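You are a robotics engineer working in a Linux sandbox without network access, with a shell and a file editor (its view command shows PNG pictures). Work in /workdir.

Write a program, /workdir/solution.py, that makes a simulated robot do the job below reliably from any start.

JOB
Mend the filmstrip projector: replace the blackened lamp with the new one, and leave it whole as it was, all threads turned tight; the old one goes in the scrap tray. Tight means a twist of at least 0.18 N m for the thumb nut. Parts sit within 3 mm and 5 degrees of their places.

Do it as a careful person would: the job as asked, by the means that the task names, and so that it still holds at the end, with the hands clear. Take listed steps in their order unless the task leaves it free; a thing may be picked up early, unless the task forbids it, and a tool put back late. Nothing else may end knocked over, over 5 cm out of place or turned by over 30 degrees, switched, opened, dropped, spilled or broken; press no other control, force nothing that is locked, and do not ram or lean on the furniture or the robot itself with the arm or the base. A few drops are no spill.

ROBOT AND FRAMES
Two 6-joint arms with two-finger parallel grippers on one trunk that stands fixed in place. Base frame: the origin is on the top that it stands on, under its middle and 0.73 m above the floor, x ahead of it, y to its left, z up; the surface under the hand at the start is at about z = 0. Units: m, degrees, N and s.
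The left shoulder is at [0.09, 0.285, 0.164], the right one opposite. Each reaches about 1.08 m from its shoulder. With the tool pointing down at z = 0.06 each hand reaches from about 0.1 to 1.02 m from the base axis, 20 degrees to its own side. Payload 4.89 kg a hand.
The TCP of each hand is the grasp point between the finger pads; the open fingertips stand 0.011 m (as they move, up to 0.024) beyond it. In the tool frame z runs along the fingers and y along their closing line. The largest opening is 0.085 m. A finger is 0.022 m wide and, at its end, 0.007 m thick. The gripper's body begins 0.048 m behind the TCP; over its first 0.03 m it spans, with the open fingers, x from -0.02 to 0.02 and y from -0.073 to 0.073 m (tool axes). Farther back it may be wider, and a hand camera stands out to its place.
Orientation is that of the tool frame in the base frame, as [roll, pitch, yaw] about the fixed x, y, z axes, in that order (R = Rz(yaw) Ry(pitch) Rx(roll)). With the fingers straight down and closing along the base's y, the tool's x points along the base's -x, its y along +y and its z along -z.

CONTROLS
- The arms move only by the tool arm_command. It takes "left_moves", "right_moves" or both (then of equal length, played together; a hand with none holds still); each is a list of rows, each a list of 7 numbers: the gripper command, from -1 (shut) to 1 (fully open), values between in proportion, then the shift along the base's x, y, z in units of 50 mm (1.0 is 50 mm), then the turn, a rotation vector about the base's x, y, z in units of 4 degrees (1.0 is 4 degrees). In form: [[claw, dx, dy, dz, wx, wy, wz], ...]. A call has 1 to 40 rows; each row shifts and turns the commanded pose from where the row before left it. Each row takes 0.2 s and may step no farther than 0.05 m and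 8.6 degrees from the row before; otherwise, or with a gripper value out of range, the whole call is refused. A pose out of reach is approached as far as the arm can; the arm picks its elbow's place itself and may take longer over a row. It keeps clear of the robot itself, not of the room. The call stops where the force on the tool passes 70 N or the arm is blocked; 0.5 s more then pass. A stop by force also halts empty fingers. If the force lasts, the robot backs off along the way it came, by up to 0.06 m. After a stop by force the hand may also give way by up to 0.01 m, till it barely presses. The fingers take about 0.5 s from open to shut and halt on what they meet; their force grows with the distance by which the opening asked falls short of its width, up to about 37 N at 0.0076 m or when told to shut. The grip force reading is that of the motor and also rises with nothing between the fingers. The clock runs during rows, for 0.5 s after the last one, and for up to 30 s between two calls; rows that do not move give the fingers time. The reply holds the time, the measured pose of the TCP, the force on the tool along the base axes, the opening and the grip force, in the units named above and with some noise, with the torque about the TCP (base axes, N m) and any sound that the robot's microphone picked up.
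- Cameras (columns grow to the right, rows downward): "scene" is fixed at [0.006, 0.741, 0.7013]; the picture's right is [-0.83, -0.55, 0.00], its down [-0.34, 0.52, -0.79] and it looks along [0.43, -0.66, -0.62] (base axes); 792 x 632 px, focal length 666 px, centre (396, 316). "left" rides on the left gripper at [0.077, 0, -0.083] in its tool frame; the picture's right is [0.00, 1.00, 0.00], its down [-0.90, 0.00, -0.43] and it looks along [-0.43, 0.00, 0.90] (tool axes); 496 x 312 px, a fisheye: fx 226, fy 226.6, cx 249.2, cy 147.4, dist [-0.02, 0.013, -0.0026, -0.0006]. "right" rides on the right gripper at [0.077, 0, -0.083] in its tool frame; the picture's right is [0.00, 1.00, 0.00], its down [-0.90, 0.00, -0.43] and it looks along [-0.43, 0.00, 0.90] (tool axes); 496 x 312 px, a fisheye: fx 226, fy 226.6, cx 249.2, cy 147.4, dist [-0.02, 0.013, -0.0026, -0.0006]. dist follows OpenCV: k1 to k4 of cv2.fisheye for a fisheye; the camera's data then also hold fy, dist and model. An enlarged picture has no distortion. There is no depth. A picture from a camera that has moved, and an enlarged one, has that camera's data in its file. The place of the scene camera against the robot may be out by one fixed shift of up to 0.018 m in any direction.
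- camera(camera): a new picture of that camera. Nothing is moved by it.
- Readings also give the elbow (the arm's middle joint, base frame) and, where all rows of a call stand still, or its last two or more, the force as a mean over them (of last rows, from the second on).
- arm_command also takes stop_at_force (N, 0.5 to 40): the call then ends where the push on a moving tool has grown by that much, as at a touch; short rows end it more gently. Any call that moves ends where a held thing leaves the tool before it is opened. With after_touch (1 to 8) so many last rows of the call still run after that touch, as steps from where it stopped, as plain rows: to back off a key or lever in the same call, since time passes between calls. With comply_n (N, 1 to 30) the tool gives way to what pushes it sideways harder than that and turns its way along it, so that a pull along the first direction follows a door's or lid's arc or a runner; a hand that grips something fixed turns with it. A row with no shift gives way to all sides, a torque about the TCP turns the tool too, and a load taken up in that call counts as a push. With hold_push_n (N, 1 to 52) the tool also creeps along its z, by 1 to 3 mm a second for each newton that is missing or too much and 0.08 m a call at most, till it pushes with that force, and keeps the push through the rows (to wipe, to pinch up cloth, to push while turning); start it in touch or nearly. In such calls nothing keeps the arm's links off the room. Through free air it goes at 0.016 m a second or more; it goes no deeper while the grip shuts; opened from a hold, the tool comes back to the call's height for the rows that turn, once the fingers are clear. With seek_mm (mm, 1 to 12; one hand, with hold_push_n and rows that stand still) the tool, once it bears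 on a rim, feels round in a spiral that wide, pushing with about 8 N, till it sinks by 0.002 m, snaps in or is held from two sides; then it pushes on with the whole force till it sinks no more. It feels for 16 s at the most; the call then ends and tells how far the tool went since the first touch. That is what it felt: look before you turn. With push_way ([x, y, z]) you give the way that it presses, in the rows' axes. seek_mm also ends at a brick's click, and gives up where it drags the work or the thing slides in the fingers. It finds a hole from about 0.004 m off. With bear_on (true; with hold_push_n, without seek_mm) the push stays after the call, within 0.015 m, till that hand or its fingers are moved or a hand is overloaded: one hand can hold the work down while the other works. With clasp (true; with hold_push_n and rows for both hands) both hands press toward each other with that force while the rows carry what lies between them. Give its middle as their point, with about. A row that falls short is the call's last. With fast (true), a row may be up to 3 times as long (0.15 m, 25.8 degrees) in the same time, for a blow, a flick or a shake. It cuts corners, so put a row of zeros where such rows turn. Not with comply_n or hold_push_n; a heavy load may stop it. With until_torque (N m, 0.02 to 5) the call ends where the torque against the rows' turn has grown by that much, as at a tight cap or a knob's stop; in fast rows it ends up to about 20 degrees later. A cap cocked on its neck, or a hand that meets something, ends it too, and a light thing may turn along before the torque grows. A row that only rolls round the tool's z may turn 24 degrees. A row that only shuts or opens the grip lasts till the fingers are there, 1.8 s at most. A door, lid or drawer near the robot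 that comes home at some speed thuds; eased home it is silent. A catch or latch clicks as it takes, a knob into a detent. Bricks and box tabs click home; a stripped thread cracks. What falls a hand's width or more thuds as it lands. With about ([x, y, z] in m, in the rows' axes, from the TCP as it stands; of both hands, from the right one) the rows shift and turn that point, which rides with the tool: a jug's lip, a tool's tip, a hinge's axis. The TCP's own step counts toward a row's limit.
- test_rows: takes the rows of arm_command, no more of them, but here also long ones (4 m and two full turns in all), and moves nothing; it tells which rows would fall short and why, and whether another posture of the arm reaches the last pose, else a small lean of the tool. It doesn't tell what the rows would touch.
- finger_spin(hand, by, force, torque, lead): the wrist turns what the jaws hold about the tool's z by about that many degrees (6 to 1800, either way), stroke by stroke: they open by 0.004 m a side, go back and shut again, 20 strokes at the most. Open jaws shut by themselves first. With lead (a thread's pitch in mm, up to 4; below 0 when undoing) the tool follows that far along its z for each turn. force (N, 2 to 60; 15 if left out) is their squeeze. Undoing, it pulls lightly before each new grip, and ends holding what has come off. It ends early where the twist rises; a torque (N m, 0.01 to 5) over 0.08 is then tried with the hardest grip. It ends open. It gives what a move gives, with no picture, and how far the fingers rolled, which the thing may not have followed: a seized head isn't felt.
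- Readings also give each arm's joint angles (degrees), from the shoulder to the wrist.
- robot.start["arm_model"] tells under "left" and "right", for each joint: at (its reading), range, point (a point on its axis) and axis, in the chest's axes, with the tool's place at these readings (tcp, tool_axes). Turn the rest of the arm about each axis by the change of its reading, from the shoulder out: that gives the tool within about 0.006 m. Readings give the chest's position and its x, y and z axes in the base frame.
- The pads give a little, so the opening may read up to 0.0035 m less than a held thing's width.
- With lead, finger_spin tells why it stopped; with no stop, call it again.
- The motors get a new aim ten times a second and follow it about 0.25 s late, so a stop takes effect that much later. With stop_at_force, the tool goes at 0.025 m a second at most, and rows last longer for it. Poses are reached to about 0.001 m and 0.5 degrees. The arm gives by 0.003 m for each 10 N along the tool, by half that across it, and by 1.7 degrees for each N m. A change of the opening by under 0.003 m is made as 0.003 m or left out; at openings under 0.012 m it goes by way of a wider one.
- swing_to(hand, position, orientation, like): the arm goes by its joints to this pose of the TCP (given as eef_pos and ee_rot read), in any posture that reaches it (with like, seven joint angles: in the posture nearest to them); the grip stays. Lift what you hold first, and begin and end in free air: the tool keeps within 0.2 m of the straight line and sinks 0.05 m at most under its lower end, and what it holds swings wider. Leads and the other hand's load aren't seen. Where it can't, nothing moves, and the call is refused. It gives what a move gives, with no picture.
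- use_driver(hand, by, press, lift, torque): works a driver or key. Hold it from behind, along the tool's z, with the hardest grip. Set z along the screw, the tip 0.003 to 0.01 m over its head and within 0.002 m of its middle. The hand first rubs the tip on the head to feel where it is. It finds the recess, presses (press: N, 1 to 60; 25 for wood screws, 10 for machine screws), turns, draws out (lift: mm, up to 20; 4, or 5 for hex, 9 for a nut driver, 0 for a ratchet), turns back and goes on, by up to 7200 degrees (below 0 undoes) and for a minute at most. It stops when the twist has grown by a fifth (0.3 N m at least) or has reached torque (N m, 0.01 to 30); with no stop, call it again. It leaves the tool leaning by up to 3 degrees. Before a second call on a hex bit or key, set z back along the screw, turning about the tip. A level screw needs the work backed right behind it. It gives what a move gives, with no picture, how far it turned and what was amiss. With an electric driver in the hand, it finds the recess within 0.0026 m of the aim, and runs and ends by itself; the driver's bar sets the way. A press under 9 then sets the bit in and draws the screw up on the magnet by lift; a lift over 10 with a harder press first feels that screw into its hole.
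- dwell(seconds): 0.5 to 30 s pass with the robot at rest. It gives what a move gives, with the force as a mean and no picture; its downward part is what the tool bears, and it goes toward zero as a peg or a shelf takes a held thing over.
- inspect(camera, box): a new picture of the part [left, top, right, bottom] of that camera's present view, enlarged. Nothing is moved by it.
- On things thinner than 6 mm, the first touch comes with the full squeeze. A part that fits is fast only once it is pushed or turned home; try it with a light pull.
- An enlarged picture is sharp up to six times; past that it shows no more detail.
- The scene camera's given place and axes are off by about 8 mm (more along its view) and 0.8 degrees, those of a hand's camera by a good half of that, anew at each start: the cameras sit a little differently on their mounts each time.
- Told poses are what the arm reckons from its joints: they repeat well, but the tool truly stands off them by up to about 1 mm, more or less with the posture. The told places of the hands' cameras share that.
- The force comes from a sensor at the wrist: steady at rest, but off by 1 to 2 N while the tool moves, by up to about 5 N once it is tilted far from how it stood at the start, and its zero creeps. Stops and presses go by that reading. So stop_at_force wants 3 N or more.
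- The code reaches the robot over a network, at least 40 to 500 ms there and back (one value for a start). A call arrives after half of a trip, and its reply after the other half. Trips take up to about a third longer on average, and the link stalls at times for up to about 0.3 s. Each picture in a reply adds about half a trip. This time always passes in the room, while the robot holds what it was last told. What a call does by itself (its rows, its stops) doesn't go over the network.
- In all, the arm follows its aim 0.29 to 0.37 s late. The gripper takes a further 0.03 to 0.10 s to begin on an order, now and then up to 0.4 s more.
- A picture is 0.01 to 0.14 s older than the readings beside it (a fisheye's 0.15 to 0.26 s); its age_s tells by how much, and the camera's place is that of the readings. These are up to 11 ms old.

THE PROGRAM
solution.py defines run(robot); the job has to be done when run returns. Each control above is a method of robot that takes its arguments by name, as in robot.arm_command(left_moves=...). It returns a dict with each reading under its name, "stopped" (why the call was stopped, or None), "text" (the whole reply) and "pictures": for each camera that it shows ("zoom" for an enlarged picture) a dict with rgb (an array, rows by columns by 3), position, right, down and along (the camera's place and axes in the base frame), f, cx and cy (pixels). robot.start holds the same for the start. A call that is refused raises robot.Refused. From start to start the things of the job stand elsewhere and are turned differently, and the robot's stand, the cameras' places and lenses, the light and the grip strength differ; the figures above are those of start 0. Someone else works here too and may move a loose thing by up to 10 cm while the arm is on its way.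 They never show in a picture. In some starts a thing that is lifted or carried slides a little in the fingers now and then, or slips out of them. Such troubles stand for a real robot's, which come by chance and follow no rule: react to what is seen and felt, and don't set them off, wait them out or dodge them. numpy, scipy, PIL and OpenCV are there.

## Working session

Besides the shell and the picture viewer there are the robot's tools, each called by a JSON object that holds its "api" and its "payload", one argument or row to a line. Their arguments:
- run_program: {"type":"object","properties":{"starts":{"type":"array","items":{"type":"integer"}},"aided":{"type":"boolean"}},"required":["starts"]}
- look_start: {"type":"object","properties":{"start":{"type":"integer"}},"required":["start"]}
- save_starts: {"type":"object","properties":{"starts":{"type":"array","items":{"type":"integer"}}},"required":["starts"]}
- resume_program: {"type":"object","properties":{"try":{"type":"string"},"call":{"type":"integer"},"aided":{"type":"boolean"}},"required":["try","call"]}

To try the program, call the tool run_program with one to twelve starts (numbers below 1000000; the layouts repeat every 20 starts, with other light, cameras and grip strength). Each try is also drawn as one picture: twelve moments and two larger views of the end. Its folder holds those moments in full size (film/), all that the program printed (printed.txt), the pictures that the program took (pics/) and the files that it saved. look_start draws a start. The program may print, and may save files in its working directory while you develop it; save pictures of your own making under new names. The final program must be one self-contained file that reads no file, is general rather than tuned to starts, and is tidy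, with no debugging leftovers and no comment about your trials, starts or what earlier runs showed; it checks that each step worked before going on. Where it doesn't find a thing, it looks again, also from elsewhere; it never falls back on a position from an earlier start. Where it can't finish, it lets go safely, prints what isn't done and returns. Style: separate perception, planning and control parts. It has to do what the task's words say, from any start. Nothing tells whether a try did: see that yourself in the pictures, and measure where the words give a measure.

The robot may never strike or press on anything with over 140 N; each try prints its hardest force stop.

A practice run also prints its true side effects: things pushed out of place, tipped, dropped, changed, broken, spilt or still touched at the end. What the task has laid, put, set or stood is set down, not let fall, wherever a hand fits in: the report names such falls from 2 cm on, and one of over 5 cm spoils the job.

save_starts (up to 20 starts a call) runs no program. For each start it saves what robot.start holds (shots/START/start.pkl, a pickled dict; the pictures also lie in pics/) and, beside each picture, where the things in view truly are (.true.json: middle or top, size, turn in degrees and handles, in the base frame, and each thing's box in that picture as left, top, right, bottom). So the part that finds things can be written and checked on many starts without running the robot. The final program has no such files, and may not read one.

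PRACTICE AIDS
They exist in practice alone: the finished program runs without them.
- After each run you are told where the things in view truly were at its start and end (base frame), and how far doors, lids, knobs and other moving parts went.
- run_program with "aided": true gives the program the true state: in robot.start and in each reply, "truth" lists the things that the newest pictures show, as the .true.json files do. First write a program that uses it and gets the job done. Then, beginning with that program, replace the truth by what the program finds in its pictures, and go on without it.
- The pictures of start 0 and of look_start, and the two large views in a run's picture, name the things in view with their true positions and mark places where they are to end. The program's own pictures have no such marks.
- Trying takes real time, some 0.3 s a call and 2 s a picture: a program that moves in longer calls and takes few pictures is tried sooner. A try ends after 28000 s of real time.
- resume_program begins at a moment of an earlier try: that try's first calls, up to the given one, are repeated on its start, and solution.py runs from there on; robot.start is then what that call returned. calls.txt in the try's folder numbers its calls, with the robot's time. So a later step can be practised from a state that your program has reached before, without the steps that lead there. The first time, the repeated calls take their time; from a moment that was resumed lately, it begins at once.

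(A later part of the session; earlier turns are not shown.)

```bash
cd /workdir; cat src/d_planning.py; cat dev/mast.py
```

```text
# ==================================================================================================
# Planning
# ==================================================================================================

# Where the parts are laid out round the projector, in its frame, so that none is carried over another.
LAYOUT = {"new lamp": (-0.105, -0.205, 0), "first nut": (-0.115, -0.06, 0), "second nut": (-0.12, 0.02, 0),
          "hood": (0.055, 0.29, 0), "clamp bar": (0.03, 0.175, 0), "chimney": (0, 0.097, 0),
          "old lamp": (0.05, -0.20, 0)}


class NoWay(Failure):
    """None of the poses asked for can be reached."""


class Hemmed(Failure):
    """The hand can't get at a part."""

    def __init__(self, name):
        super().__init__(f"no grip on the {name} is free and within reach")
        self.name = name


def straight(start, end, step=0.03, other_way=False):
    """Poses from one to another along a line; `other_way` takes the long way round the tool's z."""
    lean = swing(start[:3, 2], end[:3, 2])
    roll = heading((inv(turned(start, turn(*lean))) @ end)[:3, 0])
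    if other_way:
        roll -= np.copysign(360, roll)
    way = place(end) - place(start)
    count = int(np.ceil(max(norm(way) / step, np.hypot(norm(lean), roll) / 8, 1)))
    return [shift(*way * share) @ turned(start, turn(*lean * share)) @ turn(z=roll * share)
            for share in np.arange(1, count + 1) / count]


def pointing_down(point, yaw=0.0, pitch=0.0):
    return shift(*point) @ turn(z=yaw) @ DOWN @ turn(y=pitch)


def at_height(pose, height):
    return shift(z=height - pose[2, 3]) @ pose


def backed_off(tool, distance=0.055):
    return tool @ shift(z=-distance)


def lookouts(point, unlike=(), screens=()):
    """Poses from which the hand's camera sees a point from near by, but not as the given views do.

    Those from which one of the screens would hide it come last.
    """
    def screened(tool):
        sight = np.linspace(carry(tool, CAMERA.middle), point, 30)[:-3]
        return any(body.distance(sight).min() < 0.005 for body in screens)

    tools = [pointing_down(point + (0, 0, height), yaw) @ shift(y=aside)
             for height, aside, yaw in itertools.product((0.11, 0.16, 0.22), (0, 0.07, -0.07), (0, 90, -90, 180))]
    eyes = [view.eye[:2] for view in unlike]
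    return sorted((tool for tool in tools if apart(carry(tool, CAMERA.middle)[:2], eyes, 0.055)), key=screened)


class Chain:
    """The arm's joints, to keep a path within their ranges and the wrist clear of things."""

    def __init__(self, start, side):
        model, chest = start["arm_model"][side], np.array(start["chest position"])
        self.used = [index for index, axis in enumerate(model["axis"]) if norm(axis) > 0.5]
        self.points = np.array(model["point"])[self.used] + chest
        self.axes = unit(np.array(model["axis"])[self.used])
        self.rest = np.array(model["at"])[self.used]
        self.limits = np.array(model["range"])[self.used] + (4, -4)
        self.tool = shift(*(model["tcp"] + chest))
        self.tool[:3, :3] = Rotation.from_matrix(np.array(model["tool_axes"]).T).as_matrix()

    def forward(self, angles):
        motion, points, axes = np.eye(4), [], []
        for point, axis, angle in zip(self.points, self.axes, angles - self.rest):
            points.append(carry(motion, point))
            axes.append(motion[:3, :3] @ axis)
            motion = motion @ shift(*point) @ turn(*axis * angle) @ shift(*-point)
        return motion @ self.tool, np.array(points), np.array(axes)

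    def wrists(self, path, joints):
        """The wrist's joint centres along a path, or None where a joint would leave its range."""
        angles, centres = np.array(joints)[self.used], []
        for goal in path:
            for _ in range(12):
                tool, points, axes = self.forward(angles)
                error = np.r_[place(goal) - place(tool), np.radians(rotation_between(tool, goal))]
                if np.abs(error).max() < 1e-3:
                    break
                slopes = np.c_[np.cross(axes, place(tool) - points), axes].T
                change = np.linalg.solve(slopes.T @ slopes + 1e-6 * np.eye(6), slopes.T @ error)
                angles = angles + np.degrees(np.clip(change, -0.5, 0.5))
            if np.abs(error).max() > 1e-3 or np.any((angles < self.limits[:, 0]) | (angles > self.limits[:, 1])):
                return None
            centres += [points[3] - 0.02 * axes[3], points[4], points[5]]
        return np.array(centres)


@dataclass
class Grip:
    """How a part is to be taken: the pinch, the part's pose, and its pose in the tool frame."""
    pinch: Pinch
    part: np.ndarray
    in_hand: np.ndarray

    @property
    def tool(self):
        return self.part @ inv(self.in_hand)


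def grip_on(kind, pose, pinch, closing, lean=0, aside=0):
    """The grip that closes along a level direction, the tool leaning about it."""
    if not kind.period:
        across = np.cross(pose[:3, 2], (0, 0, 1)) if pinch.way else closing
        pose = pose @ turn(z=heading(pose[:3, :3].T @ across) - 90)
    if pinch.way:
        closing = pose[:3, :3] @ pinch.way * np.sign(pose[:3, :3] @ pinch.way @ closing)
    tool = pointing_down(carry(pose, (0, 0, pinch.height)), heading(closing) - 90)
    tool = turned(tool, turn(*swing(tool[:3, 1], closing))) @ shift(x=aside) @ turn(y=lean)
    sine, cosine = np.sin(np.radians(lean)), np.cos(np.radians(lean))
    ground = max(carry(pose, kind.shape.points)[:, 2].min(), 0)
    depth = min(pinch.depth, tool[2, 3] - ground - 0.001 - abs(closing[2]) * pinch.opening / 2)
    beyond = (depth - (PAD - 0.005 * abs(sine)) * abs(sine)) / cosine
    tool = tool @ shift(0.005 * sine, 0, beyond - fingertip(pinch.width))
    return Grip(pinch, pose, inv(tool) @ pose)


def grips(kind, pose):
    """Every grip on a part as it lies, the plainest first."""
    for pinch in kind.pinches:
        if pinch.way:
            lines = [pose[:3, :3] @ pinch.way]
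        elif abs(pose[2, 2]) < 0.9:
            lines = [unit(np.cross(pose[:3, 2], (0, 0, 1)))]
        else:
            lines = [turn(z=yaw)[:3, 1] for yaw in range(0, 180, 30)]
        closings = sorted((line * side for line in lines for side in (1, -1) if abs(line[2]) < 0.5),
                          key=lambda closing: -closing[1])
        for aside, lean, closing in itertools.product(pinch.asides, (0, 20, -20, 50, 58, -32), closings):
            grip = grip_on(kind, pose, pinch, closing, lean, aside)
            if hand(grip.tool, pinch.width + 0.004).gap(Body(kind.shape, pose)) > 0.001:
                yield grip


def set_down_poses(kind, in_hand, opening):
    """The turns in which a part so held can be let go of on the table, the most upright first.

    Each comes with the tool's pose for it. A part that is to topple may hang a little over the table.
    """
    for rest in sorted({(side * x, side * y) for x, y in kind.rests + kind.topples for side in (1, -1)}, key=norm):
        tool = kind.resting(rest) @ inv(in_hand)
        rise = max(0.0003 - lowest(tool, opening), 0)
        if tool[2, 2] < -0.45 and rise <= (0.012 if tuple(np.abs(rest)) in kind.topples else 0):
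            yield rest, shift(z=rise) @ tool


def tilt_after(kind, grip):
    """The least tilt at which a part can be let go of from a grip."""
    return next((norm(rest) for rest, _ in set_down_poses(kind, grip.in_hand, grip.pinch.width)), np.inf)


def lowest(tool, opening):
    return min(hand(tool, opening).points[:, 2].min(), Body(CAMERA, tool).points[:, 2].min() - 0.004)


def alike(tool, other):
    return norm(place(tool) - place(other)) < 0.03 and norm(rotation_between(tool, other)) < 45


def thinned(spots, distance):
    kept = []
    for spot in spots:
        if apart(spot, kept, distance):
            kept.append(spot)
            yield spot


class Planner:
    """Chooses grips, places and paths that are within reach and clear of the things."""

    MARGIN = 0.018
    WRIST = 0.065
    ASKEW = 7  # the tilt from which a part on the projector does not count as level

    def __init__(self, arm, scene):
        self.arm, self.scene = arm, scene
        self.chain = Chain(arm.robot.start, arm.side)

    def clearance(self, tool, opening, without=(), loaded=False):
        movers = [hand(tool, opening), Body(CAMERA, tool)] + ([self.scene.load(tool)] if loaded else [])
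        gaps = [mover.gap(body) for mover in movers for body in self.scene.bodies(*without).values()]
        return min(*gaps, *(self.scene.table.distance(mover.points).min() for mover in movers))

    def passable(self, tool, opening):
        loaded = self.scene.held is not None
        height = min(lowest(tool, opening), self.scene.load(tool).points[:, 2].min() if loaded else 1)
        return height > 0.3 or height > self.MARGIN and self.clearance(tool, opening, (), loaded) > self.MARGIN

    def reachable(self, path):
        wrists = self.chain.wrists(path, self.arm.joints)
        if wrists is None:
            return False
        gaps = [wrists[:, 2], *(body.distance(wrists) for body in self.scene.bodies().values())]
        return np.min(gaps) > self.WRIST and self.arm.reaches(path)

    def route(self, goal, opening, then=None):
        """A path up, across and down to the goal, or None. From there `then` can be reached and left again."""
        start, last = self.arm.pose, []
        if then is not None:
            last = [shift(z=rise) @ then for rise in (0, -0.008, 0.03, 0.07, 0)]
            last += [shift(z=rise) @ backed_off(then, 0.07) for rise in (0, 0.07, 0.15)]
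        for other_way in (False, True):
            if self.chain.wrists(straight(start, goal, 0.1, other_way)[::-3][::-1] + last, self.arm.joints) is None:
                continue
            for levels in self.levels(goal):
                path = self.arch(goal, opening, other_way, levels)
                if self.reachable(path + last):
                    return path
        return None

    def levels(self, goal):
        """The heights at which the way across may begin and end. A load is carried low if it can be."""
        here = self.arm.pose[2, 3]
        low, high = sorted((here, goal[2, 3]))
        levels = [(max(high - lower, here), high) for lower in (0, 0.08, 0.16)]
        return dict.fromkeys([(low, low)] + levels if self.scene.held else levels)

    def climb(self, track, opening):
        """The heights along a track for a hand that rises where it has to, and never sinks."""
        heights = [0.0]
        for tool in track:
            heights.append(heights[-1])
            while not self.passable(at_height(tool, max(heights[-1], tool[2, 3])), opening):
                heights[-1] = max(heights[-1], tool[2, 3]) + 0.006
        return np.maximum(heights[1:], [tool[2, 3] for tool in track])

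    def arch(self, goal, opening, other_way, levels):
        """The path that goes across between the two levels, and over what is in its way."""
        step = 0.015 if self.scene.held else 0.03
        first, last = at_height(self.arm.pose, levels[0]), at_height(goal, levels[1])
        track = [first, *straight(first, last, step, other_way)]
        heights = np.minimum(self.climb(track, opening), self.climb(track[::-1], opening)[::-1])
        corners = [self.arm.pose, *map(at_height, track, ndimage.maximum_filter1d(heights, 3)), goal]
        return [tool for start, end in zip(corners, corners[1:]) for tool in straight(start, end, 1.2 * step)]

    def first_route(self, goals):
        for goal in goals:
            path = self.passable(goal, self.arm.opening) and self.route(goal, self.arm.opening)
            if path:
                return path
        raise NoWay("no way leads there")

    def room(self, name, grip):
        """How far the open hand stays from other things on its way to a grip."""
        without = ("projector", *self.scene.mounted) if name in self.scene.mounted else (name,)
        return min(self.clearance(backed_off(grip.tool, back), grip.pinch.opening, without)
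                   for back in (0, 0.025, 0.055))

    def approach(self, grip):
        return self.route(backed_off(grip.tool), grip.pinch.opening, then=grip.tool)

    def grip(self, name, tried):
        """A grip on a part and the path to its approach.

        Grips unlike the tool poses already tried come first, and of those the ones that let it be stood up.
        """
        ranked = []
        for order, grip in enumerate(self.options(name)):
            after = tilt_after(KINDS[name], grip)
            room = self.room(name, grip) if after <= 180 and lowest(grip.tool, grip.pinch.width) > 0 else 0
            if room > 0.001:
                ranked.append((sum(alike(grip.tool, tool) for tool in tried), after, room < 0.004, order, grip))
        for *_, grip in sorted(ranked):
            path = self.approach(grip)
            if path:
                return grip, path
        raise Hemmed(name)

    def leads_on(self, name, pose):
        """Whether a part laid down so could be taken again in a way that brings it nearer to standing."""
        kind = KINDS[name]
        return any(tilt_after(kind, grip) < tilt(pose) - 45 and self.room(name, grip) > 0.015 and self.approach(grip)
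                   for grip in grips(kind, pose))

    def options(self, name):
        """The grips on a part; on the projector they come from above, across the line of the posts."""
        kind, pose, across = KINDS[name], self.scene.poses[name], self.scene.poses["projector"][:3, 1]
        if name not in self.scene.mounted:
            return list(grips(kind, pose))
        level = turned(pose, levelling(pose)) if tilt(pose) > self.ASKEW else pose
        plain = [grip_on(kind, level, kind.pinches[0], closing)
                 for closing in sorted((across, -across), key=lambda closing: -closing[1])]
        return [Grip(grip.pinch, pose @ inv(level) @ grip.part, grip.in_hand) for grip in plain]

    def off_the_posts(self):
        """The tool's pose at which the held part has just cleared the posts.

        A part that hangs askew would wedge, so on the way it comes level about the hole that is on a post.
        """
        tool = self.arm.pose
        part = self.scene.load(tool).pose
        if tilt(part) > self.ASKEW:
            ends = [(-POST, 0, 0), (POST, 0, 0)]
            holes, posts = carry(part, ends), carry(self.scene.poses["projector"], ends)
            pivot = shift(*min(holes, key=lambda hole: norm((posts - hole)[:, :2], axis=1).min()))
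            tool = about(pivot, levelling(part)) @ tool
        return shift(z=POST_TOP + 0.008 - self.scene.load(tool).pose[2, 3]) @ tool

    def renewed(self, name, grip):
        """The same grip for a part whose pose has been measured again."""
        return min((option for option in self.options(name) if option.pinch is grip.pinch),
                   key=lambda option: norm(rotation_between(option.tool, grip.tool))
                   + 1000 * norm(place(option.in_hand) - place(grip.in_hand)))

    def spots(self, name):
        """Bare places for the held part, other than where it lay: first those near its place in the layout.

        They keep off the robot's mast and the other arm, and are neither too near this arm nor too far from it.
        """
        shape, lying = KINDS[name].shape, tilt(self.scene.load(self.arm.pose).pose) > 45
        size = shape.radius if lying else norm(shape.points[:, :2], axis=1).max()
        spots = MAP[::2, ::2][self.scene.table.room[::2, ::2] > size + 0.012]
        spots = spots[norm((spots - self.scene.body(name).middle)[:, :2], axis=1) > 0.04]
        for other, body in self.scene.bodies(*self.scene.mounted).items():
            spots = spots[body.distance(spots + (0, 0, 0.01)) > size + (0.03 if KINDS[other].pinches else 0.022)]
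        own, other, mast = (norm((spots - self.chain.points[0] * scale)[:, :2], axis=1) for scale in (1, (1, -1, 1), 0))
        strain = np.max([np.zeros(len(spots)), 0.31 - own, own - 0.63, 0.38 - other, 0.21 - mast], axis=0)
        order = np.argsort(norm(spots - carry(self.scene.poses["projector"], LAYOUT[name]), axis=1) + 5 * strain)
        return list(itertools.islice(thinned(spots[order][strain[order] < 0.05], 0.04), 30))

    def placings(self, pinch, level, spots, leans):
        """The tool's pose `level`, taken to the spots and turned so that there is room round the hand."""
        level = turn(z=heading(self.arm.pose[:3, 1]) - heading(level[:3, 1])) @ level
        for lean, spot, yaw in itertools.product(leans, spots, (0, -45, 45, -90, 90, -135, 135, 180)):
            tool = shift(*spot) @ turn(y=-lean) @ turn(z=yaw) @ level
            if min(self.clearance(pose, pinch.opening) for pose in (tool, backed_off(tool))) > 0.012:
                yield tool

    def set_down(self, name, pinch, spots, leans):
        """A pose for the held part at one of the spots, and the hand's path to over it."""
        in_hand = self.scene.in_hand
        for rest, level in set_down_poses(KINDS[name], in_hand, pinch.width):
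            for tool in itertools.islice(self.placings(pinch, level, spots, leans), 120):
                if norm(rest) == 0 or tuple(np.abs(rest)) in KINDS[name].topples or self.leads_on(name, tool @ in_hand):
                    path = self.route(shift(z=0.025) @ tool, pinch.width, then=tool)
                    if path:
                        return tool @ in_hand, path
        raise Failure(f"there is no free place for the {name}")
exec(open('/workdir/dev/pl.py').read())
import re
M=Shape(bulk=[Round((0,0.08),(0.15,0.08),(0.19,0.035),(1,0.035))])
for f in sorted(sum((glob.glob(f'/workdir/runs/{r}*/log.txt') for r in sys.argv[1:]),[])):
    best=(9,9,0,0); step=0
    for l in open(f):
        if l.startswith('=='): step=l.split()[1]
        m=re.match(r'(\d+) arm \S+ l \[(.*?)\] \[(.*?)\]',l)
        if m:
            T=shift(*map(float,m[2].split(','))); T[:3,:3]=Rotation.from_euler('xyz',list(map(float,m[3].split(','))),degrees=True).as_matrix()
            c=M.distance(carry(T,CAMERA.points)).min(); h=M.distance(hand(T,0.04).points).min()
            best=min(best,(min(c,h),c,step,m[1]))
    print(f.split('/')[3][4:].replace('start',''),'%d(s%s)'%(best[0]*1000,best[2]),end='  ')
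```

```bash
cd /workdir; cat src/e_control.py src/f_job.py
```

```text
# ==================================================================================================
# Control
# ==================================================================================================

class Dropped(Failure):
    """The held part has left the fingers."""


class Arm:
    """One arm of the robot. Every move checks that it got there and still holds what it held."""

    ROW_SHIFT, ROW_TURN, ROWS = 0.05, 4.0, 40
    GIVE = np.array([0.00015, 0.00015, 0.0003])  # metres for each newton, with the tool pointing down

    def __init__(self, robot, side):
        self.robot, self.side = robot, side
        self.readings = dict(robot.start)
        self.claw = 1.0
        self.held_width = None
        self.idle_force = self.force
        self.sounds = ""

    def reading(self, name):
        return self.readings[f"{self.side}_{name}"]

    @property
    def pose(self):
        pose = shift(*self.reading("eef_pos"))
        pose[:3, :3] = Rotation.from_euler("xyz", self.reading("ee_rot"), degrees=True).as_matrix()
        return pose

    @property
    def joints(self):
        return self.reading("joint angles")

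    @property
    def opening(self):
        return self.reading("grip_width")

    @property
    def force(self):
        return np.array(self.reading("contact_force"))

    def call(self, control, **arguments):
        try:
            reply = getattr(self.robot, control)(**arguments)
        except self.robot.Refused as refusal:
            raise Failure(f"{control} was refused: {refusal}") from None
        self.readings.update(reply)
        self.sounds += " ".join(text for text in reply["text"].splitlines() if text.startswith("heard"))
        return reply

    def rows(self, path):
        return [[self.claw, *map(float, (place(end) - place(start)) / self.ROW_SHIFT),
                 *map(float, rotation_between(start, end) / self.ROW_TURN)]
                for start, end in zip([self.pose, *path], path)]

    def still(self, count):
        return [[self.claw, 0, 0, 0, 0, 0, 0]] * count

    def command(self, rows, **options):
        """Play rows. Returns why they were stopped, or None."""
        for first in range(0, len(rows), self.ROWS):
            reply = self.call("arm_command", **{f"{self.side}_moves": rows[first:first + self.ROWS]}, **options)
            if self.held_width is not None and self.opening < 0.5 * self.held_width:
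                self.held_width = None
                raise Dropped("the part slipped out of the fingers")
            if "out of reach" in reply["text"]:
                raise Failure("the arm fell short of its goal")
            if reply["stopped"]:
                return reply["stopped"]
        return None

    def reaches(self, path):
        """Whether the arm can follow a path; of a long one, the end is tested in full and the rest at intervals."""
        poses = path[:-10][::len(path) // (self.ROWS - 10) + 1] + path[-10:]
        return "every row is in reach" in self.call("test_rows", **{f"{self.side}_moves": self.rows(poses)})["text"]

    def follow(self, path):
        """Go along a path through free air and come to rest."""
        goal = path[-1]
        stopped = self.command(self.rows(path) + self.still(2))
        if not stopped and norm(place(self.pose) - place(goal)) > 0.002 and norm(self.force) < 8:
            stopped = self.command(self.rows(straight(self.pose, goal)) + self.still(2))
        if stopped or norm(place(self.pose) - place(goal)) > 0.006:
            raise Failure(f"the hand did not get to its goal ({stopped or 'it hangs on something'})")
        self.idle_force = self.force

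    def move(self, goal, step=0.02):
        self.follow(straight(self.pose, goal, step))

    def feel(self, goal, force=5.0):
        """Go slowly toward a goal. Tells whether a touch stopped the hand."""
        return self.command(self.rows(straight(self.pose, goal, 0.004)), stop_at_force=force) is not None

    def ease(self, offset):
        """Shift the hand's aim a little, whether or not the hand can follow."""
        self.command(self.rows([shift(*offset) @ self.pose]) + self.still(2))

    def press(self, force, **options):
        """Push straight down, then take the load off."""
        self.command(self.still(10), hold_push_n=force, push_way=[0, 0, -1], **options)
        for _ in range(3):
            if norm(self.force) > 5:
                self.ease(self.GIVE * self.force)

    def pull(self, limit):
        """Draw up little by little. Tells whether what is held came free; if not, the hand goes back."""
        start = self.pose[2, 3]
        for _ in range(25):
            self.ease((0, 0, 0.0015))
            risen, pull = self.pose[2, 3] - start, (self.idle_force - self.force)[2]
            if risen > 0.003 and pull < 3:
                return True
            if pull > limit or risen > 0.015:
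                break
        self.ease((0, 0, -risen - self.GIVE[2] * pull))
        return False

    def open(self, width):
        self.claw, self.held_width = float(np.clip(2 * width / FULL_OPENING - 1, -1, 1)), None
        self.command(self.still(2))

    def close(self, width):
        """Shut the fingers. Tells whether they hold something about that wide."""
        self.claw = -1.0
        self.command(self.still(2))
        if abs(self.opening - width) < 0.0035:
            self.held_width = width
        return self.held_width is not None

    def spin(self, angle, **options):
        """Turn a nut stroke by stroke. Returns why the fingers stopped."""
        self.held_width = None
        reply = self.call("finger_spin", hand=self.side, by=angle, force=30, lead=np.copysign(1.0, angle), **options)
        self.claw = -1.0 if self.reading("finger_force") > 10 else 2 * self.opening / FULL_OPENING - 1
        return reply["stopped"] or ""


# ==================================================================================================
# The job
# ==================================================================================================

WORK_MIDDLE, WORK_RADIUS = np.array([0.36, 0.0, 0.0]), 0.45
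VANTAGES = [pointing_down((0.37, y, 0.36), pitch=20) for y in (0.0, -0.18, 0.22)]
TURNED_VANTAGES = [turned(vantage, turn(z=yaw)) for yaw in (90, -90) for vantage in VANTAGES]
HIGH = 0.42
TORQUE = 0.27  # N m, half as much again as counts as tight


class Lost(Failure):
    """Things are not where they were."""

    def __init__(self, *names):
        super().__init__(f"the {' and the '.join(names)} could not be seen in place")
        self.names = names


class Job:
    """The steps of the job. Each starts from the scene as it is, so it can be tried again."""

    TRIES = 12

    def __init__(self, robot):
        self.robot = robot
        self.arm = Arm(robot, "left")
        self.scene = Scene()
        self.eye = Eye(self.arm, self.scene)
        self.planner = Planner(self.arm, self.scene)
        self.pinch = None
        self.offers = 0  # how often the held part has been lowered toward its seat
        self.tried = []  # the tool poses of grips that have come to nothing
        self.lost = set()  # things that have to be looked for, or were only seen from afar
        self.hemmed = None  # a part that the hand could not get at
        self.fitted = set()  # parts that were put on and felt to go home

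    def steps(self):
        steps = [("make room", self.make_room), ("find the projector", self.find_projector),
                 ("calibrate the camera", self.calibrate), ("find the other things", self.survey),
                 ("stand the new lamp up", self.stand_lamp)]
        steps += [(f"take the {name} off", partial(self.remove, name)) for name in (*NUTS, *COVERS[::-1])]
        steps += [("put the old lamp in the scrap tray", self.scrap)]
        steps += [(f"fit the {name}", partial(self.install, name)) for name in ("new lamp", *COVERS)]
        steps += [(f"screw the {name} tight", partial(self.fasten, name)) for name in NUTS[::-1]]
        return steps + [("check the work", self.check)]

    def attempt(self, label, step):
        for tried in range(self.TRIES):
            try:
                if tried:
                    self.recover()
                step()
                return True
            except Failure as failure:
                print(f"Trying to {label}: {failure}.")
                self.note(failure)
        return False

    def note(self, failure):
        if isinstance(failure, Dropped) and self.scene.held:
            self.lost.add(self.scene.held)
            self.scene.mounted.discard(self.scene.held)
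            self.scene.let_go(self.arm.pose)
        elif isinstance(failure, Lost):
            self.lost.update(failure.names)
        elif isinstance(failure, Hemmed):
            self.hemmed = failure.name
            self.lost.add(failure.name)

    def give_up(self):
        """Set down what is held, at a free place or else straight under the hand, and take the hand away."""
        for step in (self.get_clear, self.put_away, self.let_down, self.get_clear, self.withdraw):
            try:
                step()
            except Failure as failure:
                print(f"While stopping: {failure}.")
                self.note(failure)

    # ---- Moving about ----------------------------------------------------------------------------

    def go(self, goals):
        """Go to the first of some poses that can be reached."""
        self.arm.follow(self.planner.first_route(goals))

    def travel(self, path):
        """Follow a path, and make sure before its descent that the things stand where they stood."""
        top = max(index for index, tool in enumerate(path) if tool[2, 3] > max(p[2, 3] for p in path) - 1e-4)
        self.arm.follow(path[:top + 1])
        missing = self.eye.missing(self.lost)
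        if missing:
            raise Lost(*missing)
        if path[top + 1:]:
            self.arm.follow(path[top + 1:])

    def make_room(self):
        other = Arm(self.robot, "right")
        other.move(at_height(other.pose, HIGH), 0.04)
        other.move(pointing_down((0.50, -0.43, HIGH + 0.03)), 0.04)
        self.arm.move(at_height(self.arm.pose, HIGH), 0.04)

    def withdraw(self):
        self.go(VANTAGES)

    def get_clear(self):
        """Take the hand out from among the things."""
        if self.scene.held:
            for _ in range(5):
                if not self.planner.passable(self.arm.pose, self.arm.opening):
                    self.arm.move(shift(z=0.03) @ self.arm.pose, 0.008)
        else:
            self.arm.open(np.clip(self.arm.opening + 0.012, 0.03, FULL_OPENING))
            if not self.planner.passable(self.arm.pose, self.arm.opening):
                self.arm.move(backed_off(self.arm.pose), 0.01)

    def recover(self):
        self.get_clear()
        self.withdraw()
        if "leaflet" in self.scene.poses:  # it is so light that a falling part can shift it
            self.eye.measure("leaflet", self.eye.close_view("leaflet"), 0.03)
        self.lost.update(self.eye.missing(self.lost))
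        for name in [name for name in KINDS if name in self.lost]:
            self.search(name)
        if self.hemmed:
            self.make_way()

    def make_way(self):
        """Move the nearest loose part away from the one that the hand could not get at."""
        name, self.hemmed = self.hemmed, None
        body = self.scene.body(name)
        gaps = {other: body.gap(loose, 0.08) for other, loose in self.scene.bodies(name, *self.scene.mounted).items()
                if KINDS[other].pinches}
        if min(gaps.values(), default=1) < 0.08:
            other = min(gaps, key=gaps.get)
            self.take(other)
            self.put_down(other, [spot for spot in self.planner.spots(other) if body.distance(spot) > 0.12])

    # ---- Looking ---------------------------------------------------------------------------------

    def still_seated(self, name):
        """Whether a part that was last on or over its seat is there."""
        self.scene.mounted.discard(name)
        seat = self.scene.seat(name)
        if name in self.scene.poses and norm((place(self.scene.poses[name]) - place(seat))[:2]) < 0.04:
            views = []
            for _ in range(2):
                self.go(lookouts(carry(seat, KINDS[name].shape.middle), views))
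                self.locate("projector")
                views.append(self.eye.view(carry(self.scene.seat(name), KINDS[name].shape.middle),
                                           KINDS[name].shape.radius + 0.03))
                if self.eye.finds_seated(name, views[-1]):
                    return True
        self.fitted.discard(name)
        return False

    def finds(self, name, not_at):
        """Poses in which a thing seems to be, from one vantage after another. The doubtful ones come last."""
        areas, vantages, doubtful = [(WORK_MIDDLE, WORK_RADIUS)], VANTAGES + TURNED_VANTAGES, []
        if name in self.scene.poses:
            last = self.scene.body(name).middle * (1, 1, 0)
            areas.insert(0, (last, 0.14))
            vantages.insert(0, pointing_down(last + (0, 0, 0.3), pitch=15))
        for vantage in vantages:
            with suppress(NoWay):
                self.go([vantage])
                fits = self.eye.find(name, areas, not_at)
                doubtful += [(merit, pose) for merit, pose in fits if merit <= SURE]
                yield from (pose for merit, pose in fits if merit > SURE)
        for _, pose in sorted(doubtful, key=lambda fit: -fit[0]):
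            if apart(carry(pose, KINDS[name].shape.middle), not_at):
                yield pose

    def search(self, name):
        """Find a thing anew: on its seat, near where it was, or anywhere."""
        self.lost.add(name)
        if not (name in SEATS and self.still_seated(name) or self.found_loose(name)):
            raise Failure(f"the {name} was not found")
        if not (KINDS[name].pinches and self.scene.held):
            self.lost.remove(name)

    def found_loose(self, name):
        """Whether a thing is found. A part is examined too, but not past a load, which would hide it."""
        mistaken = []
        for pose in self.finds(name, mistaken):
            self.scene.record(name, pose)
            with suppress(NoWay):
                if not KINDS[name].pinches or self.scene.held or self.examine(name):
                    return True
            mistaken.append(carry(pose, KINDS[name].shape.middle))
        return False

    def examine(self, name):
        """Measure a part that may lie in any way, and what it may lie on, from two sides. Tells whether it is there.

        The projector is left out: from so near, the hand hides too much of it.
        """
        taken, good = [], []
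        while len(good) < 2 and len(taken) < len(good) + 2:
            middle = self.scene.body(name).middle
            self.go(lookouts(middle, taken, self.scene.bodies(name).values()))
            for support, body in self.scene.bodies("projector", *self.lost).items():
                if support in SUPPORTS and body.distance(middle) < 0.06:
                    self.eye.measure(support, self.eye.close_view(support))
            taken.append(self.eye.close_view(name, 0.03))
            if self.eye.make_out(name, [*good, taken[-1]]):
                good.append(taken[-1])
        return len(good) == 2

    def find_projector(self):
        self.scene.mounted = {"old lamp", *COVERS, *NUTS}
        self.search("projector")
        self.search("leaflet")

    def calibrate(self):
        """Find how the camera sits on its mount by looking at the hood from all round."""
        self.eye.correction = np.eye(4)
        views, poses = [], []
        for height, yaw, pitch in ((0.30, 0, 15), (0.22, 0, 0), (0.22, -110, 0), (0.22, 110, 0)):
            projector = self.scene.poses["projector"]
            self.go([pointing_down(carry(projector, (0, 0, height)), yaw, pitch)])
            view = self.eye.close_view("hood").without("hood", "clamp bar", "chimney", "old lamp", "projector")
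            pose, support = fit_uncalibrated(view, self.scene.body("hood"))
            if support < HOOD.support:
                raise Lost("projector")
            views.append(view)
            poses.append(pose)
        correction, hood, miss = solve_mount(views, poses)
        if miss > 3.0:
            raise Lost("projector")
        self.eye.correction = correction
        self.scene.poses["projector"] = hood @ inv(SEATS["hood"].pose)
        self.scene.poses.update({name: self.scene.seat(name) for name in self.scene.mounted})

    def survey(self):
        for name in ("tray", "holder", "new lamp"):
            self.search(name)
        for vantage in (VANTAGES[2], *VANTAGES[:2]):
            self.go([vantage])
            self.scene.table.update(self.eye.view())

    def locate(self, name):
        """Measure a thing that should be in view; one that lies on its side may have rolled."""
        radius = 0.022 if tilt(self.scene.poses[name]) > 45 else 0.010
        if not self.eye.measure(name, self.eye.close_view(name), radius):
            raise Lost("projector", name) if name in self.scene.mounted else Lost(name)

    # ---- Taking and setting down -----------------------------------------------------------------

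    def reach_for(self, name):
        """Put the open fingers round a part."""
        self.put_away()
        if name in self.lost:
            self.search(name)
        grip, path = self.planner.grip(name, self.tried)
        self.tried.append(grip.tool)
        self.arm.open(grip.pinch.opening)
        self.travel(path)
        if name in self.scene.mounted:
            self.locate("projector")
        self.locate(name)
        grip = self.planner.renewed(name, grip)
        self.arm.move(backed_off(grip.tool, 0.035))
        if self.arm.feel(grip.tool, 6) and norm(place(self.arm.pose) - place(grip.tool)) > 0.004:
            raise Lost(name)
        return grip

    def hold(self, name, grip):
        """Shut the fingers, which centres the part between them."""
        if not self.arm.close(grip.pinch.width):
            raise Lost(name)
        short = place(inv(self.arm.pose) @ grip.tool) * (1, 0, 1)
        self.scene.held, self.scene.in_hand, self.pinch = name, shift(*short) @ grip.in_hand, grip.pinch
        self.fitted.discard(name)
        self.tried.clear()
        self.offers = 0

    def lift(self, name):
        goal = shift(z=0.03) @ self.arm.pose
        if name in self.scene.mounted:
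            if "lamp" in name.split() and not self.arm.pull(45):
                self.release()
                raise Failure("the lamp does not come out of its socket")
            goal = self.planner.off_the_posts()
            self.scene.mounted.remove(name)
        self.arm.move(goal, 0.008)

    def take(self, name):
        if self.scene.held != name:
            self.hold(name, self.reach_for(name))
            self.lift(name)
        self.scene.mounted.discard(name)
        if not self.eye.measure_load():
            self.park(name)
            raise Lost(name)

    def release(self):
        self.arm.open(self.pinch.opening)
        self.scene.let_go(self.arm.pose)
        self.arm.move(backed_off(self.arm.pose), 0.01)

    def put_down(self, name, spots, leans=(0,), on=None):
        """Stand the held part at one of the spots, or lay it there if it can't be stood up."""
        goal, path = self.planner.set_down(name, self.pinch, spots, leans)
        self.travel(path)
        if on:
            before = self.scene.poses[on]
            self.locate(on)
            goal = self.scene.poses[on] @ inv(before) @ goal
        slack = 0.005 if self.eye.measure_load() else 0.022
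        tool = goal @ inv(self.scene.in_hand)
        self.arm.move(shift(z=slack + 0.005) @ tool)
        touched = self.arm.feel(shift(z=-slack - 0.015) @ tool, 4)
        if not touched or self.arm.pose[2, 3] > tool[2, 3] + slack:
            raise Failure(f"the {name} did not come to rest where it should")
        self.release()
        self.scene.poses[name][2, 3] = goal[2, 3]
        if not (tilt(goal) < 10 and self.eye.measure(name, self.eye.close_view(name))):
            self.search(name)

    def park(self, name):
        self.put_down(name, self.planner.spots(name))

    def put_away(self):
        if self.scene.held:
            self.park(self.scene.held)

    def let_down(self):
        if self.scene.held and self.arm.feel(at_height(self.arm.pose, 0), 4):
            self.release()

    def stand_lamp(self):
        for _ in range(4):
            if self.scene.held is None and tilt(self.scene.poses["new lamp"]) < 10:
                return
            self.take("new lamp")
            self.park("new lamp")
        raise Failure("the new lamp still lies on its side")

    # ---- Taking the projector apart --------------------------------------------------------------

    def unscrew(self, name):
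        grip = self.reach_for(name)
        for _ in range(8):
            free = "come off" in self.arm.spin(-1800)
            if not free:
                self.centre_on(name)
                free = self.arm.close(grip.pinch.width) and self.arm.pull(6)
            if free:
                self.hold(name, Grip(grip.pinch, self.arm.pose @ grip.in_hand, grip.in_hand))
                self.lift(name)
                return
        raise Failure(f"the {name} does not come off")

    def centre_on(self, name):
        """Measure a nut between the open fingers, and set them square round it again."""
        self.scene.poses[name][2, 3] += self.arm.pose[2, 3] - self.planner.options(name)[0].tool[2, 3]
        if not self.eye.measure(name, self.eye.close_view(name), 0.005, THREADED):
            raise Lost("projector", name)
        self.arm.move(pointing_down(place(self.planner.options(name)[0].tool), heading(self.arm.pose[:3, 1]) - 90))

    def in_the_way(self, name):
        x, y, _ = carry(inv(self.scene.poses["projector"]), self.scene.body(name).middle)
        return self.scene.held == name or abs(x) < 0.07 and -0.16 < y < 0.05

    def remove(self, name):
        if name in self.scene.mounted and name in NUTS and self.scene.held != name:
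            self.unscrew(name)
        if self.in_the_way(name):
            self.take(name)
            self.park(name)

    def in_tray(self, name):
        middle = carry(inv(self.scene.poses["tray"]), self.scene.body(name).middle)
        return self.scene.held != name and np.all(np.abs(middle) < (0.045, 0.035, 0.04))

    def scrap(self):
        if not self.in_tray("old lamp"):
            self.take_upright("old lamp")
            spots = [(0, 0), (0.015, 0), (-0.015, 0), (0, 0.012), (0, -0.012)]
            self.put_down("old lamp", carry(self.scene.poses["tray"], [(*spot, TRAY_FLOOR) for spot in spots]),
                          leans=(0, 4, 8), on="tray")

    # ---- Putting it together ---------------------------------------------------------------------

    def take_upright(self, name):
        """Take a part so that it hangs straight under the hand, standing it up first if need be.

        One that has twice failed to go on is set down and taken anew.
        """
        for _ in range(5):
            self.take(name)
            upright = tilt(DOWN @ self.scene.in_hand) < (3 if name in NUTS else 6)
            if upright and self.pinch is KINDS[name].pinches[0] and self.offers < 2:
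                return
            self.park(name)
        raise Failure(f"the {name} does not hang straight")

    def over_seat(self, name, height):
        """The tool's pose at which the held part is that high over its seat."""
        seat, in_hand = self.scene.seat(name), self.scene.in_hand
        twins = [seat @ turn(z=yaw) @ inv(in_hand) for yaw in ((0,) if name == "hood" else (0, 180))]
        return shift(z=height) @ max(twins, key=lambda tool: tool[1, 1])

    def height_over_seat(self, name):
        return self.arm.pose[2, 3] - self.over_seat(name, 0)[2, 3]

    def offer(self, name):
        """Line the held part up with its seat, just over where it meets its guide."""
        clear = POST_TOP + 0.02 - SEATS[name].pose[2, 3]
        aside = self.scene.poses["projector"][:3, 1] * (0.09 if name == "hood" else 0.035)
        self.travel(self.planner.first_route([shift(*aside) @ self.over_seat(name, clear)]))
        self.locate("projector")
        self.eye.measure_load()
        self.arm.move(self.over_seat(name, clear))
        self.arm.move(self.over_seat(name, clear - 0.008), 0.008)
        self.locate("projector")
        self.eye.measure_load()
        self.offers += 1
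        if self.arm.feel(self.over_seat(name, SEATS[name].entry + 0.006)):
            raise Failure(f"the {name} met something over its seat")
        self.arm.move(self.over_seat(name, SEATS[name].entry + 0.003))

    def lower(self, name, slack):
        """Lower the held part until it bears within `slack` of its seat, feeling for the way in if it catches."""
        for _ in range(7):
            before = self.height_over_seat(name)
            self.arm.feel(shift(z=-0.004 - before) @ self.arm.pose)
            height = self.height_over_seat(name)
            if before - height < 0.001:
                if height < slack:
                    return
                self.arm.press(8, seek_mm=3)
                self.arm.move(turned(self.arm.pose, turn(*rotation_between(self.arm.pose, self.over_seat(name, 0)))))
        raise Failure(f"the {name} does not go down on its seat")

    def snapped(self):
        """Whether the lamp was heard to snap in, and not to pop out since."""
        return self.arm.sounds.rfind("snap") > self.arm.sounds.rfind("pop")

    def push_home(self, name):
        for force in (22, 34, 48):
            self.arm.press(force)
            if self.snapped():
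                return
        raise Failure(f"the {name} did not snap in")

    def verify(self, name):
        """Make sure that a part that was let go of sits on its seat."""
        self.fitted.add(name)
        self.scene.poses[name] = self.scene.seat(name)
        self.locate(name)

    def install(self, name):
        if name in self.fitted:
            return
        self.take_upright(name)
        self.arm.sounds = ""
        self.offer(name)
        self.lower(name, 0.005)
        if name == "new lamp":
            self.push_home(name)
        self.scene.mounted.add(name)
        self.release()
        if name == "new lamp" and not self.snapped():
            raise Failure(f"the {name} came loose again")
        self.verify(name)

    def start_nut(self, name):
        """Bring a nut onto its thread, and leave the fingers round it."""
        if name in self.scene.mounted and self.scene.held != name:
            self.reach_for(name)
            return
        self.take_upright(name)
        self.offer(name)
        self.lower(name, 0.009)
        self.scene.let_go(self.arm.pose)
        self.scene.mounted.add(name)

    def fasten(self, name):
        if name in self.fitted:
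            return
        self.start_nut(name)
        stops = 0
        for _ in range(8):
            stops = stops + 1 if "rose to the torque" in self.arm.spin(1800, torque=TORQUE) else 0
            self.centre_on(name)
            if stops == 2:  # the second stop, with the fingers set square again, confirms the first
                self.arm.move(backed_off(self.arm.pose), 0.01)
                if self.scene.poses[name][2, 3] < self.scene.seat(name)[2, 3] + 0.003:
                    return self.verify(name)
                self.unscrew(name)
                raise Failure(f"the {name} jammed before it was down")
        raise Failure(f"the {name} does not get tight")

    def check(self):
        """Look the work over, and leave the hand high over it."""
        self.scrap()
        for name in NUTS:
            self.fasten(name)
        for names in (("tray", "old lamp"), ("projector", "hood", *NUTS)):
            self.go(lookouts(self.scene.body(names[1]).middle))
            for name in names:
                self.locate(name)
        self.withdraw()
        if not self.in_tray("old lamp"):
            raise Failure("the old lamp is not in the tray")


def run(robot):
    job = Job(robot)
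    steps = job.steps()
    for index, (label, step) in enumerate(steps):
        if not job.attempt(label, step):
            job.give_up()
            print("Not done:", "; ".join(label for label, _ in steps[index:]))
            return
    print("The lamp is replaced and the projector is whole again.")
```

```bash
cd /workdir; sed -n 1,280p src/c_perception.py
```

```text
# ==================================================================================================
# Perception
# ==================================================================================================

CONTRAST = np.array([[0.58, 0.58, 0.58], [2.1, -2.1, 0], [1.2, 1.2, -2.4]], np.float32)
MAP_CELL = 0.004
MAP = grid(np.arange(0.04, 0.70, MAP_CELL), np.arange(-0.56, 0.60, MAP_CELL))

# How far a thing may be from its guessed pose: millimetres along, and degrees about, x, y and z.
FLAT = (10, 10, 0.3, 0.1, 0.1, 10)  # standing on a known level
RAISED = (10, 10, 5, 0.3, 0.3, 10)  # standing on something
LOOSE = (10, 10, 6, 10, 10, 10)  # lying anyhow
THREADED = (3, 3, 4, 0.1, 0.1, 0.1)  # on a post
GUIDED = (0.5, 0.5, 4, 2, 2, 2)  # on its way into its seat
HOOKED = (3, 3, 3, 8, 4, 5)  # hanging askew on a post
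PINCHED = (6, 0.5, 6, 0.3, 5, 0.7)  # between the fingers, in the tool's axes

CHANCE = 0.25  # the support that a wrong pose finds
GOOD = 0.12  # by how much the support of a good fit lies over the least that counts
SURE = 0.5  # the merit from which the fit of a part leaves little doubt


def camera_pose(picture):
    pose = shift(*picture["position"])
    axes = np.array([picture["right"], picture["down"], picture["along"]]).T
    pose[:3, :3] = Rotation.from_matrix(axes).as_matrix()
    return pose


def project(lens, camera, points):
    local = carry(inv(camera), points)
    flat = local[..., :2] / np.maximum(local[..., 2:], 1e-4)
    if "dist" in lens:
        angle = np.arctan(norm(flat, axis=-1, keepdims=True))
        flat = unit(flat) * angle * np.polyval([*lens["dist"][::-1], 1], angle ** 2)
    return flat * (lens["f"], lens.get("fy", lens["f"])) + (lens["cx"], lens["cy"])


def nudge(values):
    """The pose for a shift in millimetres and a rotation vector."""
    return shift(*np.asarray(values[:3]) / 1000) @ turn(*values[3:6])


def sample(image, pixels, outside=0.0):
    count = pixels.size // 2
    rows = np.resize(pixels.astype(np.float32), (count // 512 + 1, 512, 2))
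    found = cv2.remap(image, rows, None, cv2.INTER_LINEAR, borderMode=cv2.BORDER_CONSTANT, borderValue=outside)
    return found.reshape(-1, *image.shape[2:])[:count].reshape(pixels.shape[:-1] + image.shape[2:])


class View:
    """A picture, the pose of its camera, and by name the bodies that were known when it was taken."""

    def __init__(self, picture, correction, table_colour, bodies):
        self.lens = picture
        self.camera = camera_pose(picture) @ correction
        self.eye = place(self.camera)
        self.bodies = bodies
        rgb = cv2.GaussianBlur(picture["rgb"].astype(np.float32), (0, 0), 1.0)
        self.size = np.array(rgb.shape[1::-1])
        contrast = rgb @ CONTRAST.T
        self.dx = cv2.Sobel(contrast, cv2.CV_32F, 1, 0) / 8
        self.dy = cv2.Sobel(contrast, cv2.CV_32F, 0, 1) / 8
        self.grain = 1.0 + 1.5 * np.median(np.sqrt((self.dx ** 2 + self.dy ** 2).sum(-1)))
        red, green, blue = np.moveaxis(np.log(rgb + 6), -1, 0)
        self.colour = np.stack([red - green, blue - green, (red + green + blue) / 3], -1)
        if table_colour is None:
            seen = sample(self.colour, self.project(MAP[5:100, 65:250]), (np.nan,) * 3)
            table_colour = np.nanmedian(seen, axis=(0, 1))
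        self.table_colour = table_colour

    def without(self, *names):
        view = copy(self)
        view.bodies = {name: body for name, body in self.bodies.items() if name not in names}
        return view

    def project(self, points):
        return project(self.lens, self.camera, points)

    def pixel_size(self, point):
        return norm(point - self.eye) / self.lens["f"]

    def mask(self, bodies, margin=2):
        """The pixels that the bodies cover."""
        mask = np.zeros(self.size[::-1], np.uint8)
        for body in bodies:
            for solid in body.shape.solids:
                points = carry(body.pose, solid.points)
                points = points[(points - self.eye) @ self.camera[:3, 2] > 0.02]
                if len(points) > 2:
                    cv2.fillConvexPoly(mask, cv2.convexHull(self.project(points).astype(np.int32)), 1)
        return cv2.dilate(mask, np.ones((2 * margin + 1,) * 2, np.uint8)) > 0

    def tint(self, name):
        image = np.float32(TINTS[name.removeprefix("not ")](*np.moveaxis(self.colour - self.table_colour, -1, 0)))
        return 1 - image if name.startswith("not ") else image

    def shows(self, points, bodies=()):
        """Which points lie in the picture with no body before them."""
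        pixels = self.project(points)
        seen = np.all((pixels > 5) & (pixels < self.size - 6), -1)
        if "dist" in self.lens:
            seen &= norm(pixels - self.size / 2, axis=-1) < 0.46 * self.size[0]
        ways, lengths = unit(self.eye - points), norm(self.eye - points, axis=-1)
        for body in (*bodies, *self.bodies.values()):
            reach = np.maximum(np.sum((body.middle - points) * ways, -1, keepdims=True), 0)
            rays = np.flatnonzero(seen & (norm(points + reach * ways - body.middle, axis=-1) < body.shape.radius))
            gone = np.full(len(rays), 0.0006)
            while len(rays):
                gap = body.distance(points[rays] + gone[:, None] * ways[rays], opaque=True)
                seen[rays[gap < -0.0002]] = False
                gone += np.maximum(gap, 0.0003 + 0.15 * np.minimum(gone, 0.015))
                going = seen[rays] & (gone < np.minimum(reach[rays, 0] + body.shape.radius, lengths[rays]))
                rays, gone = rays[going], gone[going]
        return seen

    def outline(self, body, spacing=4):
        """The body's visible edge points in its own frame, and the edges' normals in the picture."""
        local = body.shape.outline(carry(inv(body.pose), self.eye))
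        world = moved(body.pose, local)
        pixels = self.project(world[:, :3])
        along = unit(self.project(world[:, :3] + 1e-4 * world[:, 3:]) - pixels)
        seen = np.flatnonzero(self.shows(world[:, :3], [body]))
        _, first = np.unique(pixels[seen] // spacing, axis=0, return_index=True)
        keep = seen[first]
        return local[keep, :3], along[keep, ::-1] * (1, -1)

    def edges_at(self, pixels, normals):
        """The contrast along the normals, and how clearly it is an edge that runs that way (0 to 1)."""
        dx, dy = sample(self.dx, pixels), sample(self.dy, pixels)
        nx, ny = normals[..., :1], normals[..., 1:]
        across, along = norm(dx * nx + dy * ny, axis=-1), norm(dy * nx - dx * ny, axis=-1)
        return across, np.maximum(across ** 2 - 3 * along ** 2, 0) / (across ** 2 + self.grain ** 2)

    def edge_offsets(self, pixels, normals, reach):
        """How far the nearest clear edge lies along each normal, and how clear it is."""
        steps = np.arange(-reach - 1, reach + 1.1, 0.5)
        contrast, clarity = self.edges_at(pixels[:, None] + steps[:, None] * normals[:, None], normals[:, None])
        before, here, after = contrast[:, :-2], contrast[:, 1:-1], contrast[:, 2:]
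        clarity = clarity[:, 1:-1] * ((here >= before) & (here > after))
        best = np.arange(len(pixels)), np.argmax(clarity * here ** 0.3 * np.exp(-(steps[1:-1] / reach) ** 2), 1)
        bend = np.minimum(before - 2 * here + after, -1e-6)[best]
        return steps[1:-1][best[1]] + np.clip(0.25 * (before - after)[best] / bend, -0.3, 0.3), clarity[best]


class Colours:
    """How well a thing of one kind would account for the colours in a view (0 to 1).

    It may show against the supports; where other known bodies are, the colours tell nothing.
    """

    def __init__(self, view, kind, supports=SUPPORTS):
        self.view, self.kind = view, kind
        hidden = view.mask(body for name, body in view.bodies.items() if name not in supports)
        self.maps = [cv2.GaussianBlur(np.where(hidden, np.float32(0.5), view.tint(tint)), (0, 0), 1.0)
                     for tint, _ in kind.patches]

    def score(self, pose, shifts=np.zeros((1, 3))):
        shares = [sample(image, self.view.project(carry(pose, points) + shifts[:, None]), 0.5).mean(-1)
                  for image, (_, points) in zip(self.maps, self.kind.patches)]
        if self.kind.pinches:
            end_on = unit(self.view.eye - place(pose) - shifts) @ pose[:3, 2] > 0.7  # its top then hides the rest
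            shares = [np.where(end_on, shares[0], share) for share in shares]
            around = carry(pose, self.kind.shape.middle) + rings(self.kind.shape.radius + 0.006, 0, count=16)
            shares.append(1 - sample(self.maps[0], self.view.project(around + shifts[:, None]), 0.5).mean(-1))
        return np.prod(shares, 0) ** (1 / len(shares))

    def search(self, resting, centre, radius, count=3):
        """The best poses on the level of `centre` and within `radius` of it."""
        size = self.kind.shape.radius
        step = np.clip(size / 12, 0.0025, 0.007)
        span = np.arange(-radius, radius, step)
        spots = grid(span, span).reshape(-1, 3)
        spots = spots[norm(spots, axis=1) < radius] + centre
        anchors = carry(resting, self.kind.patches[0][1])
        slack = round(norm(anchors[:, :2], axis=1).min() / self.view.pixel_size(centre))
        wanted = cv2.dilate(np.float32(self.maps[0] > 0.7), np.ones((2 * slack + 1,) * 2))
        spots = spots[sample(wanted, self.view.project(spots + (0, 0, anchors[:, 2].mean()))) > 0.5]
        if not len(spots):
            return []
        period = self.kind.period if abs(resting[2, 2]) > 0.99 else 360
        twist = np.degrees(2 * step / size) * (period > 0)
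        yaws = np.arange(0, period, twist) if period else [0]
        scores = np.array([self.score(turn(z=yaw) @ resting, spots) for yaw in yaws])
        poses = []
        while len(poses) < count and scores.max() > 0.45:
            yaw, spot = np.unravel_index(scores.argmax(), scores.shape)
            poses.append(self.polish(shift(*spots[spot]) @ turn(z=yaws[yaw]) @ resting, step, twist))
            scores[:, norm(spots - spots[spot], axis=1) < min(size, 0.04)] = 0
        return poses

    def polish(self, pose, step, twist):
        for scale in (1, 0.5, 0.25):
            shifts = patch(-1, 1, -1, 1, 0, 5, 5) * step * scale
            pivot = shift(*carry(pose, self.kind.shape.middle))
            poses = [about(pivot, turn(z=share * twist * scale)) @ pose for share in (0, -0.3, 0.3, -0.6, 0.6)]
            scores = np.array([self.score(trial, shifts) - 0.1 * norm(shifts, axis=1) for trial in poses])
            best = np.unravel_index(scores.argmax(), scores.shape)
            pose = shift(*shifts[best[1]]) @ poses[best[0]]
        return pose


def slide(view, body, radius, axes):
    """The body's pose, shifted in the x-y plane of `axes` to where its outline meets most edges."""
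    points, normals = view.outline(body, spacing=7)
    if len(points) < 8:
        return body.pose
    step = 2 * view.pixel_size(body.middle)
    span = step * np.arange(-(radius // step), radius // step + 1)
    shifts = grid(span, span).reshape(-1, 3) @ axes[:3, :3].T
    _, clarity = view.edges_at(view.project(carry(body.pose, points) + shifts[:, None]), normals)
    return shift(*shifts[np.argmax(clarity.mean(1) - 2 * norm(shifts, axis=1))]) @ body.pose


def fit_edges(views, body, spread, axes, reaches=(7, 4, 2.5, 2)):
    """The pose at which the body's outline lies on the edges in the views, and their support (0 to 1).

    `spread` tells how far it may lie from the given pose, in millimetres and degrees along `axes`.
    """
    pivot = shift(*body.middle - place(axes)) @ axes
    stiffness = np.asarray(spread, float) ** -2
    values = np.zeros(6)

    def pose_at(trial):
        return about(pivot, nudge(trial)) @ body.pose

    def pixels_at(trial):
        pose = pose_at(trial)
        return [view.project(carry(pose, points)) for view, (points, _) in zip(views, outlines)]

    for index, reach in enumerate(reaches):
        if index % 2 == 0:
            outlines = [view.outline(Body(body.shape, pose_at(values))) for view in views]
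            if min(len(points) for points, _ in outlines) < 15:
                return body.pose, 0.0
            normals = np.vstack([normal for _, normal in outlines])
        for _ in range(2):
            pixels = pixels_at(values)
            offsets, clarity = np.hstack([view.edge_offsets(spots, normal, reach)
                                          for view, spots, (_, normal) in zip(views, pixels, outlines)])
            slopes = np.stack([np.sum((np.vstack(pixels_at(values + 0.01 * way)) - np.vstack(pixels)) * normals, 1)
                               for way in np.eye(6)], 1) / 0.01
            change = np.zeros(6)
            for width in np.array([1, 0.6, 0.4, 0.3, 0.3]) * reach:
                weights = 0.25 * clarity / (1 + ((offsets - slopes @ change) / width) ** 2) ** 2
                change = np.linalg.solve(slopes.T @ (weights[:, None] * slopes) + np.diag(stiffness),
                                         slopes.T @ (weights * offsets) - stiffness * values)
            values = values + change
    return pose_at(values), float(np.mean(clarity * np.exp(-((offsets - slopes @ change) / 1.5) ** 2)))


def refit(view, kind, starts, radius, spread, axes):
    """Slide and fit a thing from one start after another, up to the first good fit. Returns all the fits."""
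    fits = []
    for start in starts:
        pose = slide(view, Body(kind.shape, start), radius, axes)
        fits.append(fit_edges([view], Body(kind.shape, pose), spread, axes))
        if fits[-1][1] > kind.support + GOOD:
            break
    return fits


def fit_on_table(views, body, spread):
    """Like `fit_edges`, but the body may not sink into the table, nor float over it unless its outline says so."""
    pose, support = fit_edges(views, body, spread, np.eye(4))
    fitted, lowered = Body(body.shape, pose), Body(body.shape, shift(z=-0.005) @ pose)
    depth, way = -fitted.points[:, 2].min(), views[-1].eye - fitted.middle
    borne = any(lowered.gap(other) < 0 for name, other in views[-1].bodies.items() if name in SUPPORTS)
    if abs(depth) < 0.002 or depth < 0 and borne:
        return pose, support
    lying = fit_edges(views, Body(body.shape, shift(*way * depth / way[2]) @ pose), FLAT, np.eye(4))
    return lying if depth > 0 or lying[1] > 0.85 * support else (pose, support)


def sightings(name, view, centre, radius, count, supports=SUPPORTS):
    """The thing in the poses that the colours speak for, the likeliest first."""
    kind = KINDS[name]
    colours = Colours(view, kind, supports)
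    poses = [pose for rest in kind.rests for pose in colours.search(kind.resting(rest), centre, radius, count)]
    return [Body(kind.shape, pose) for pose in sorted(poses, key=lambda pose: -colours.score(pose)[0])]
```

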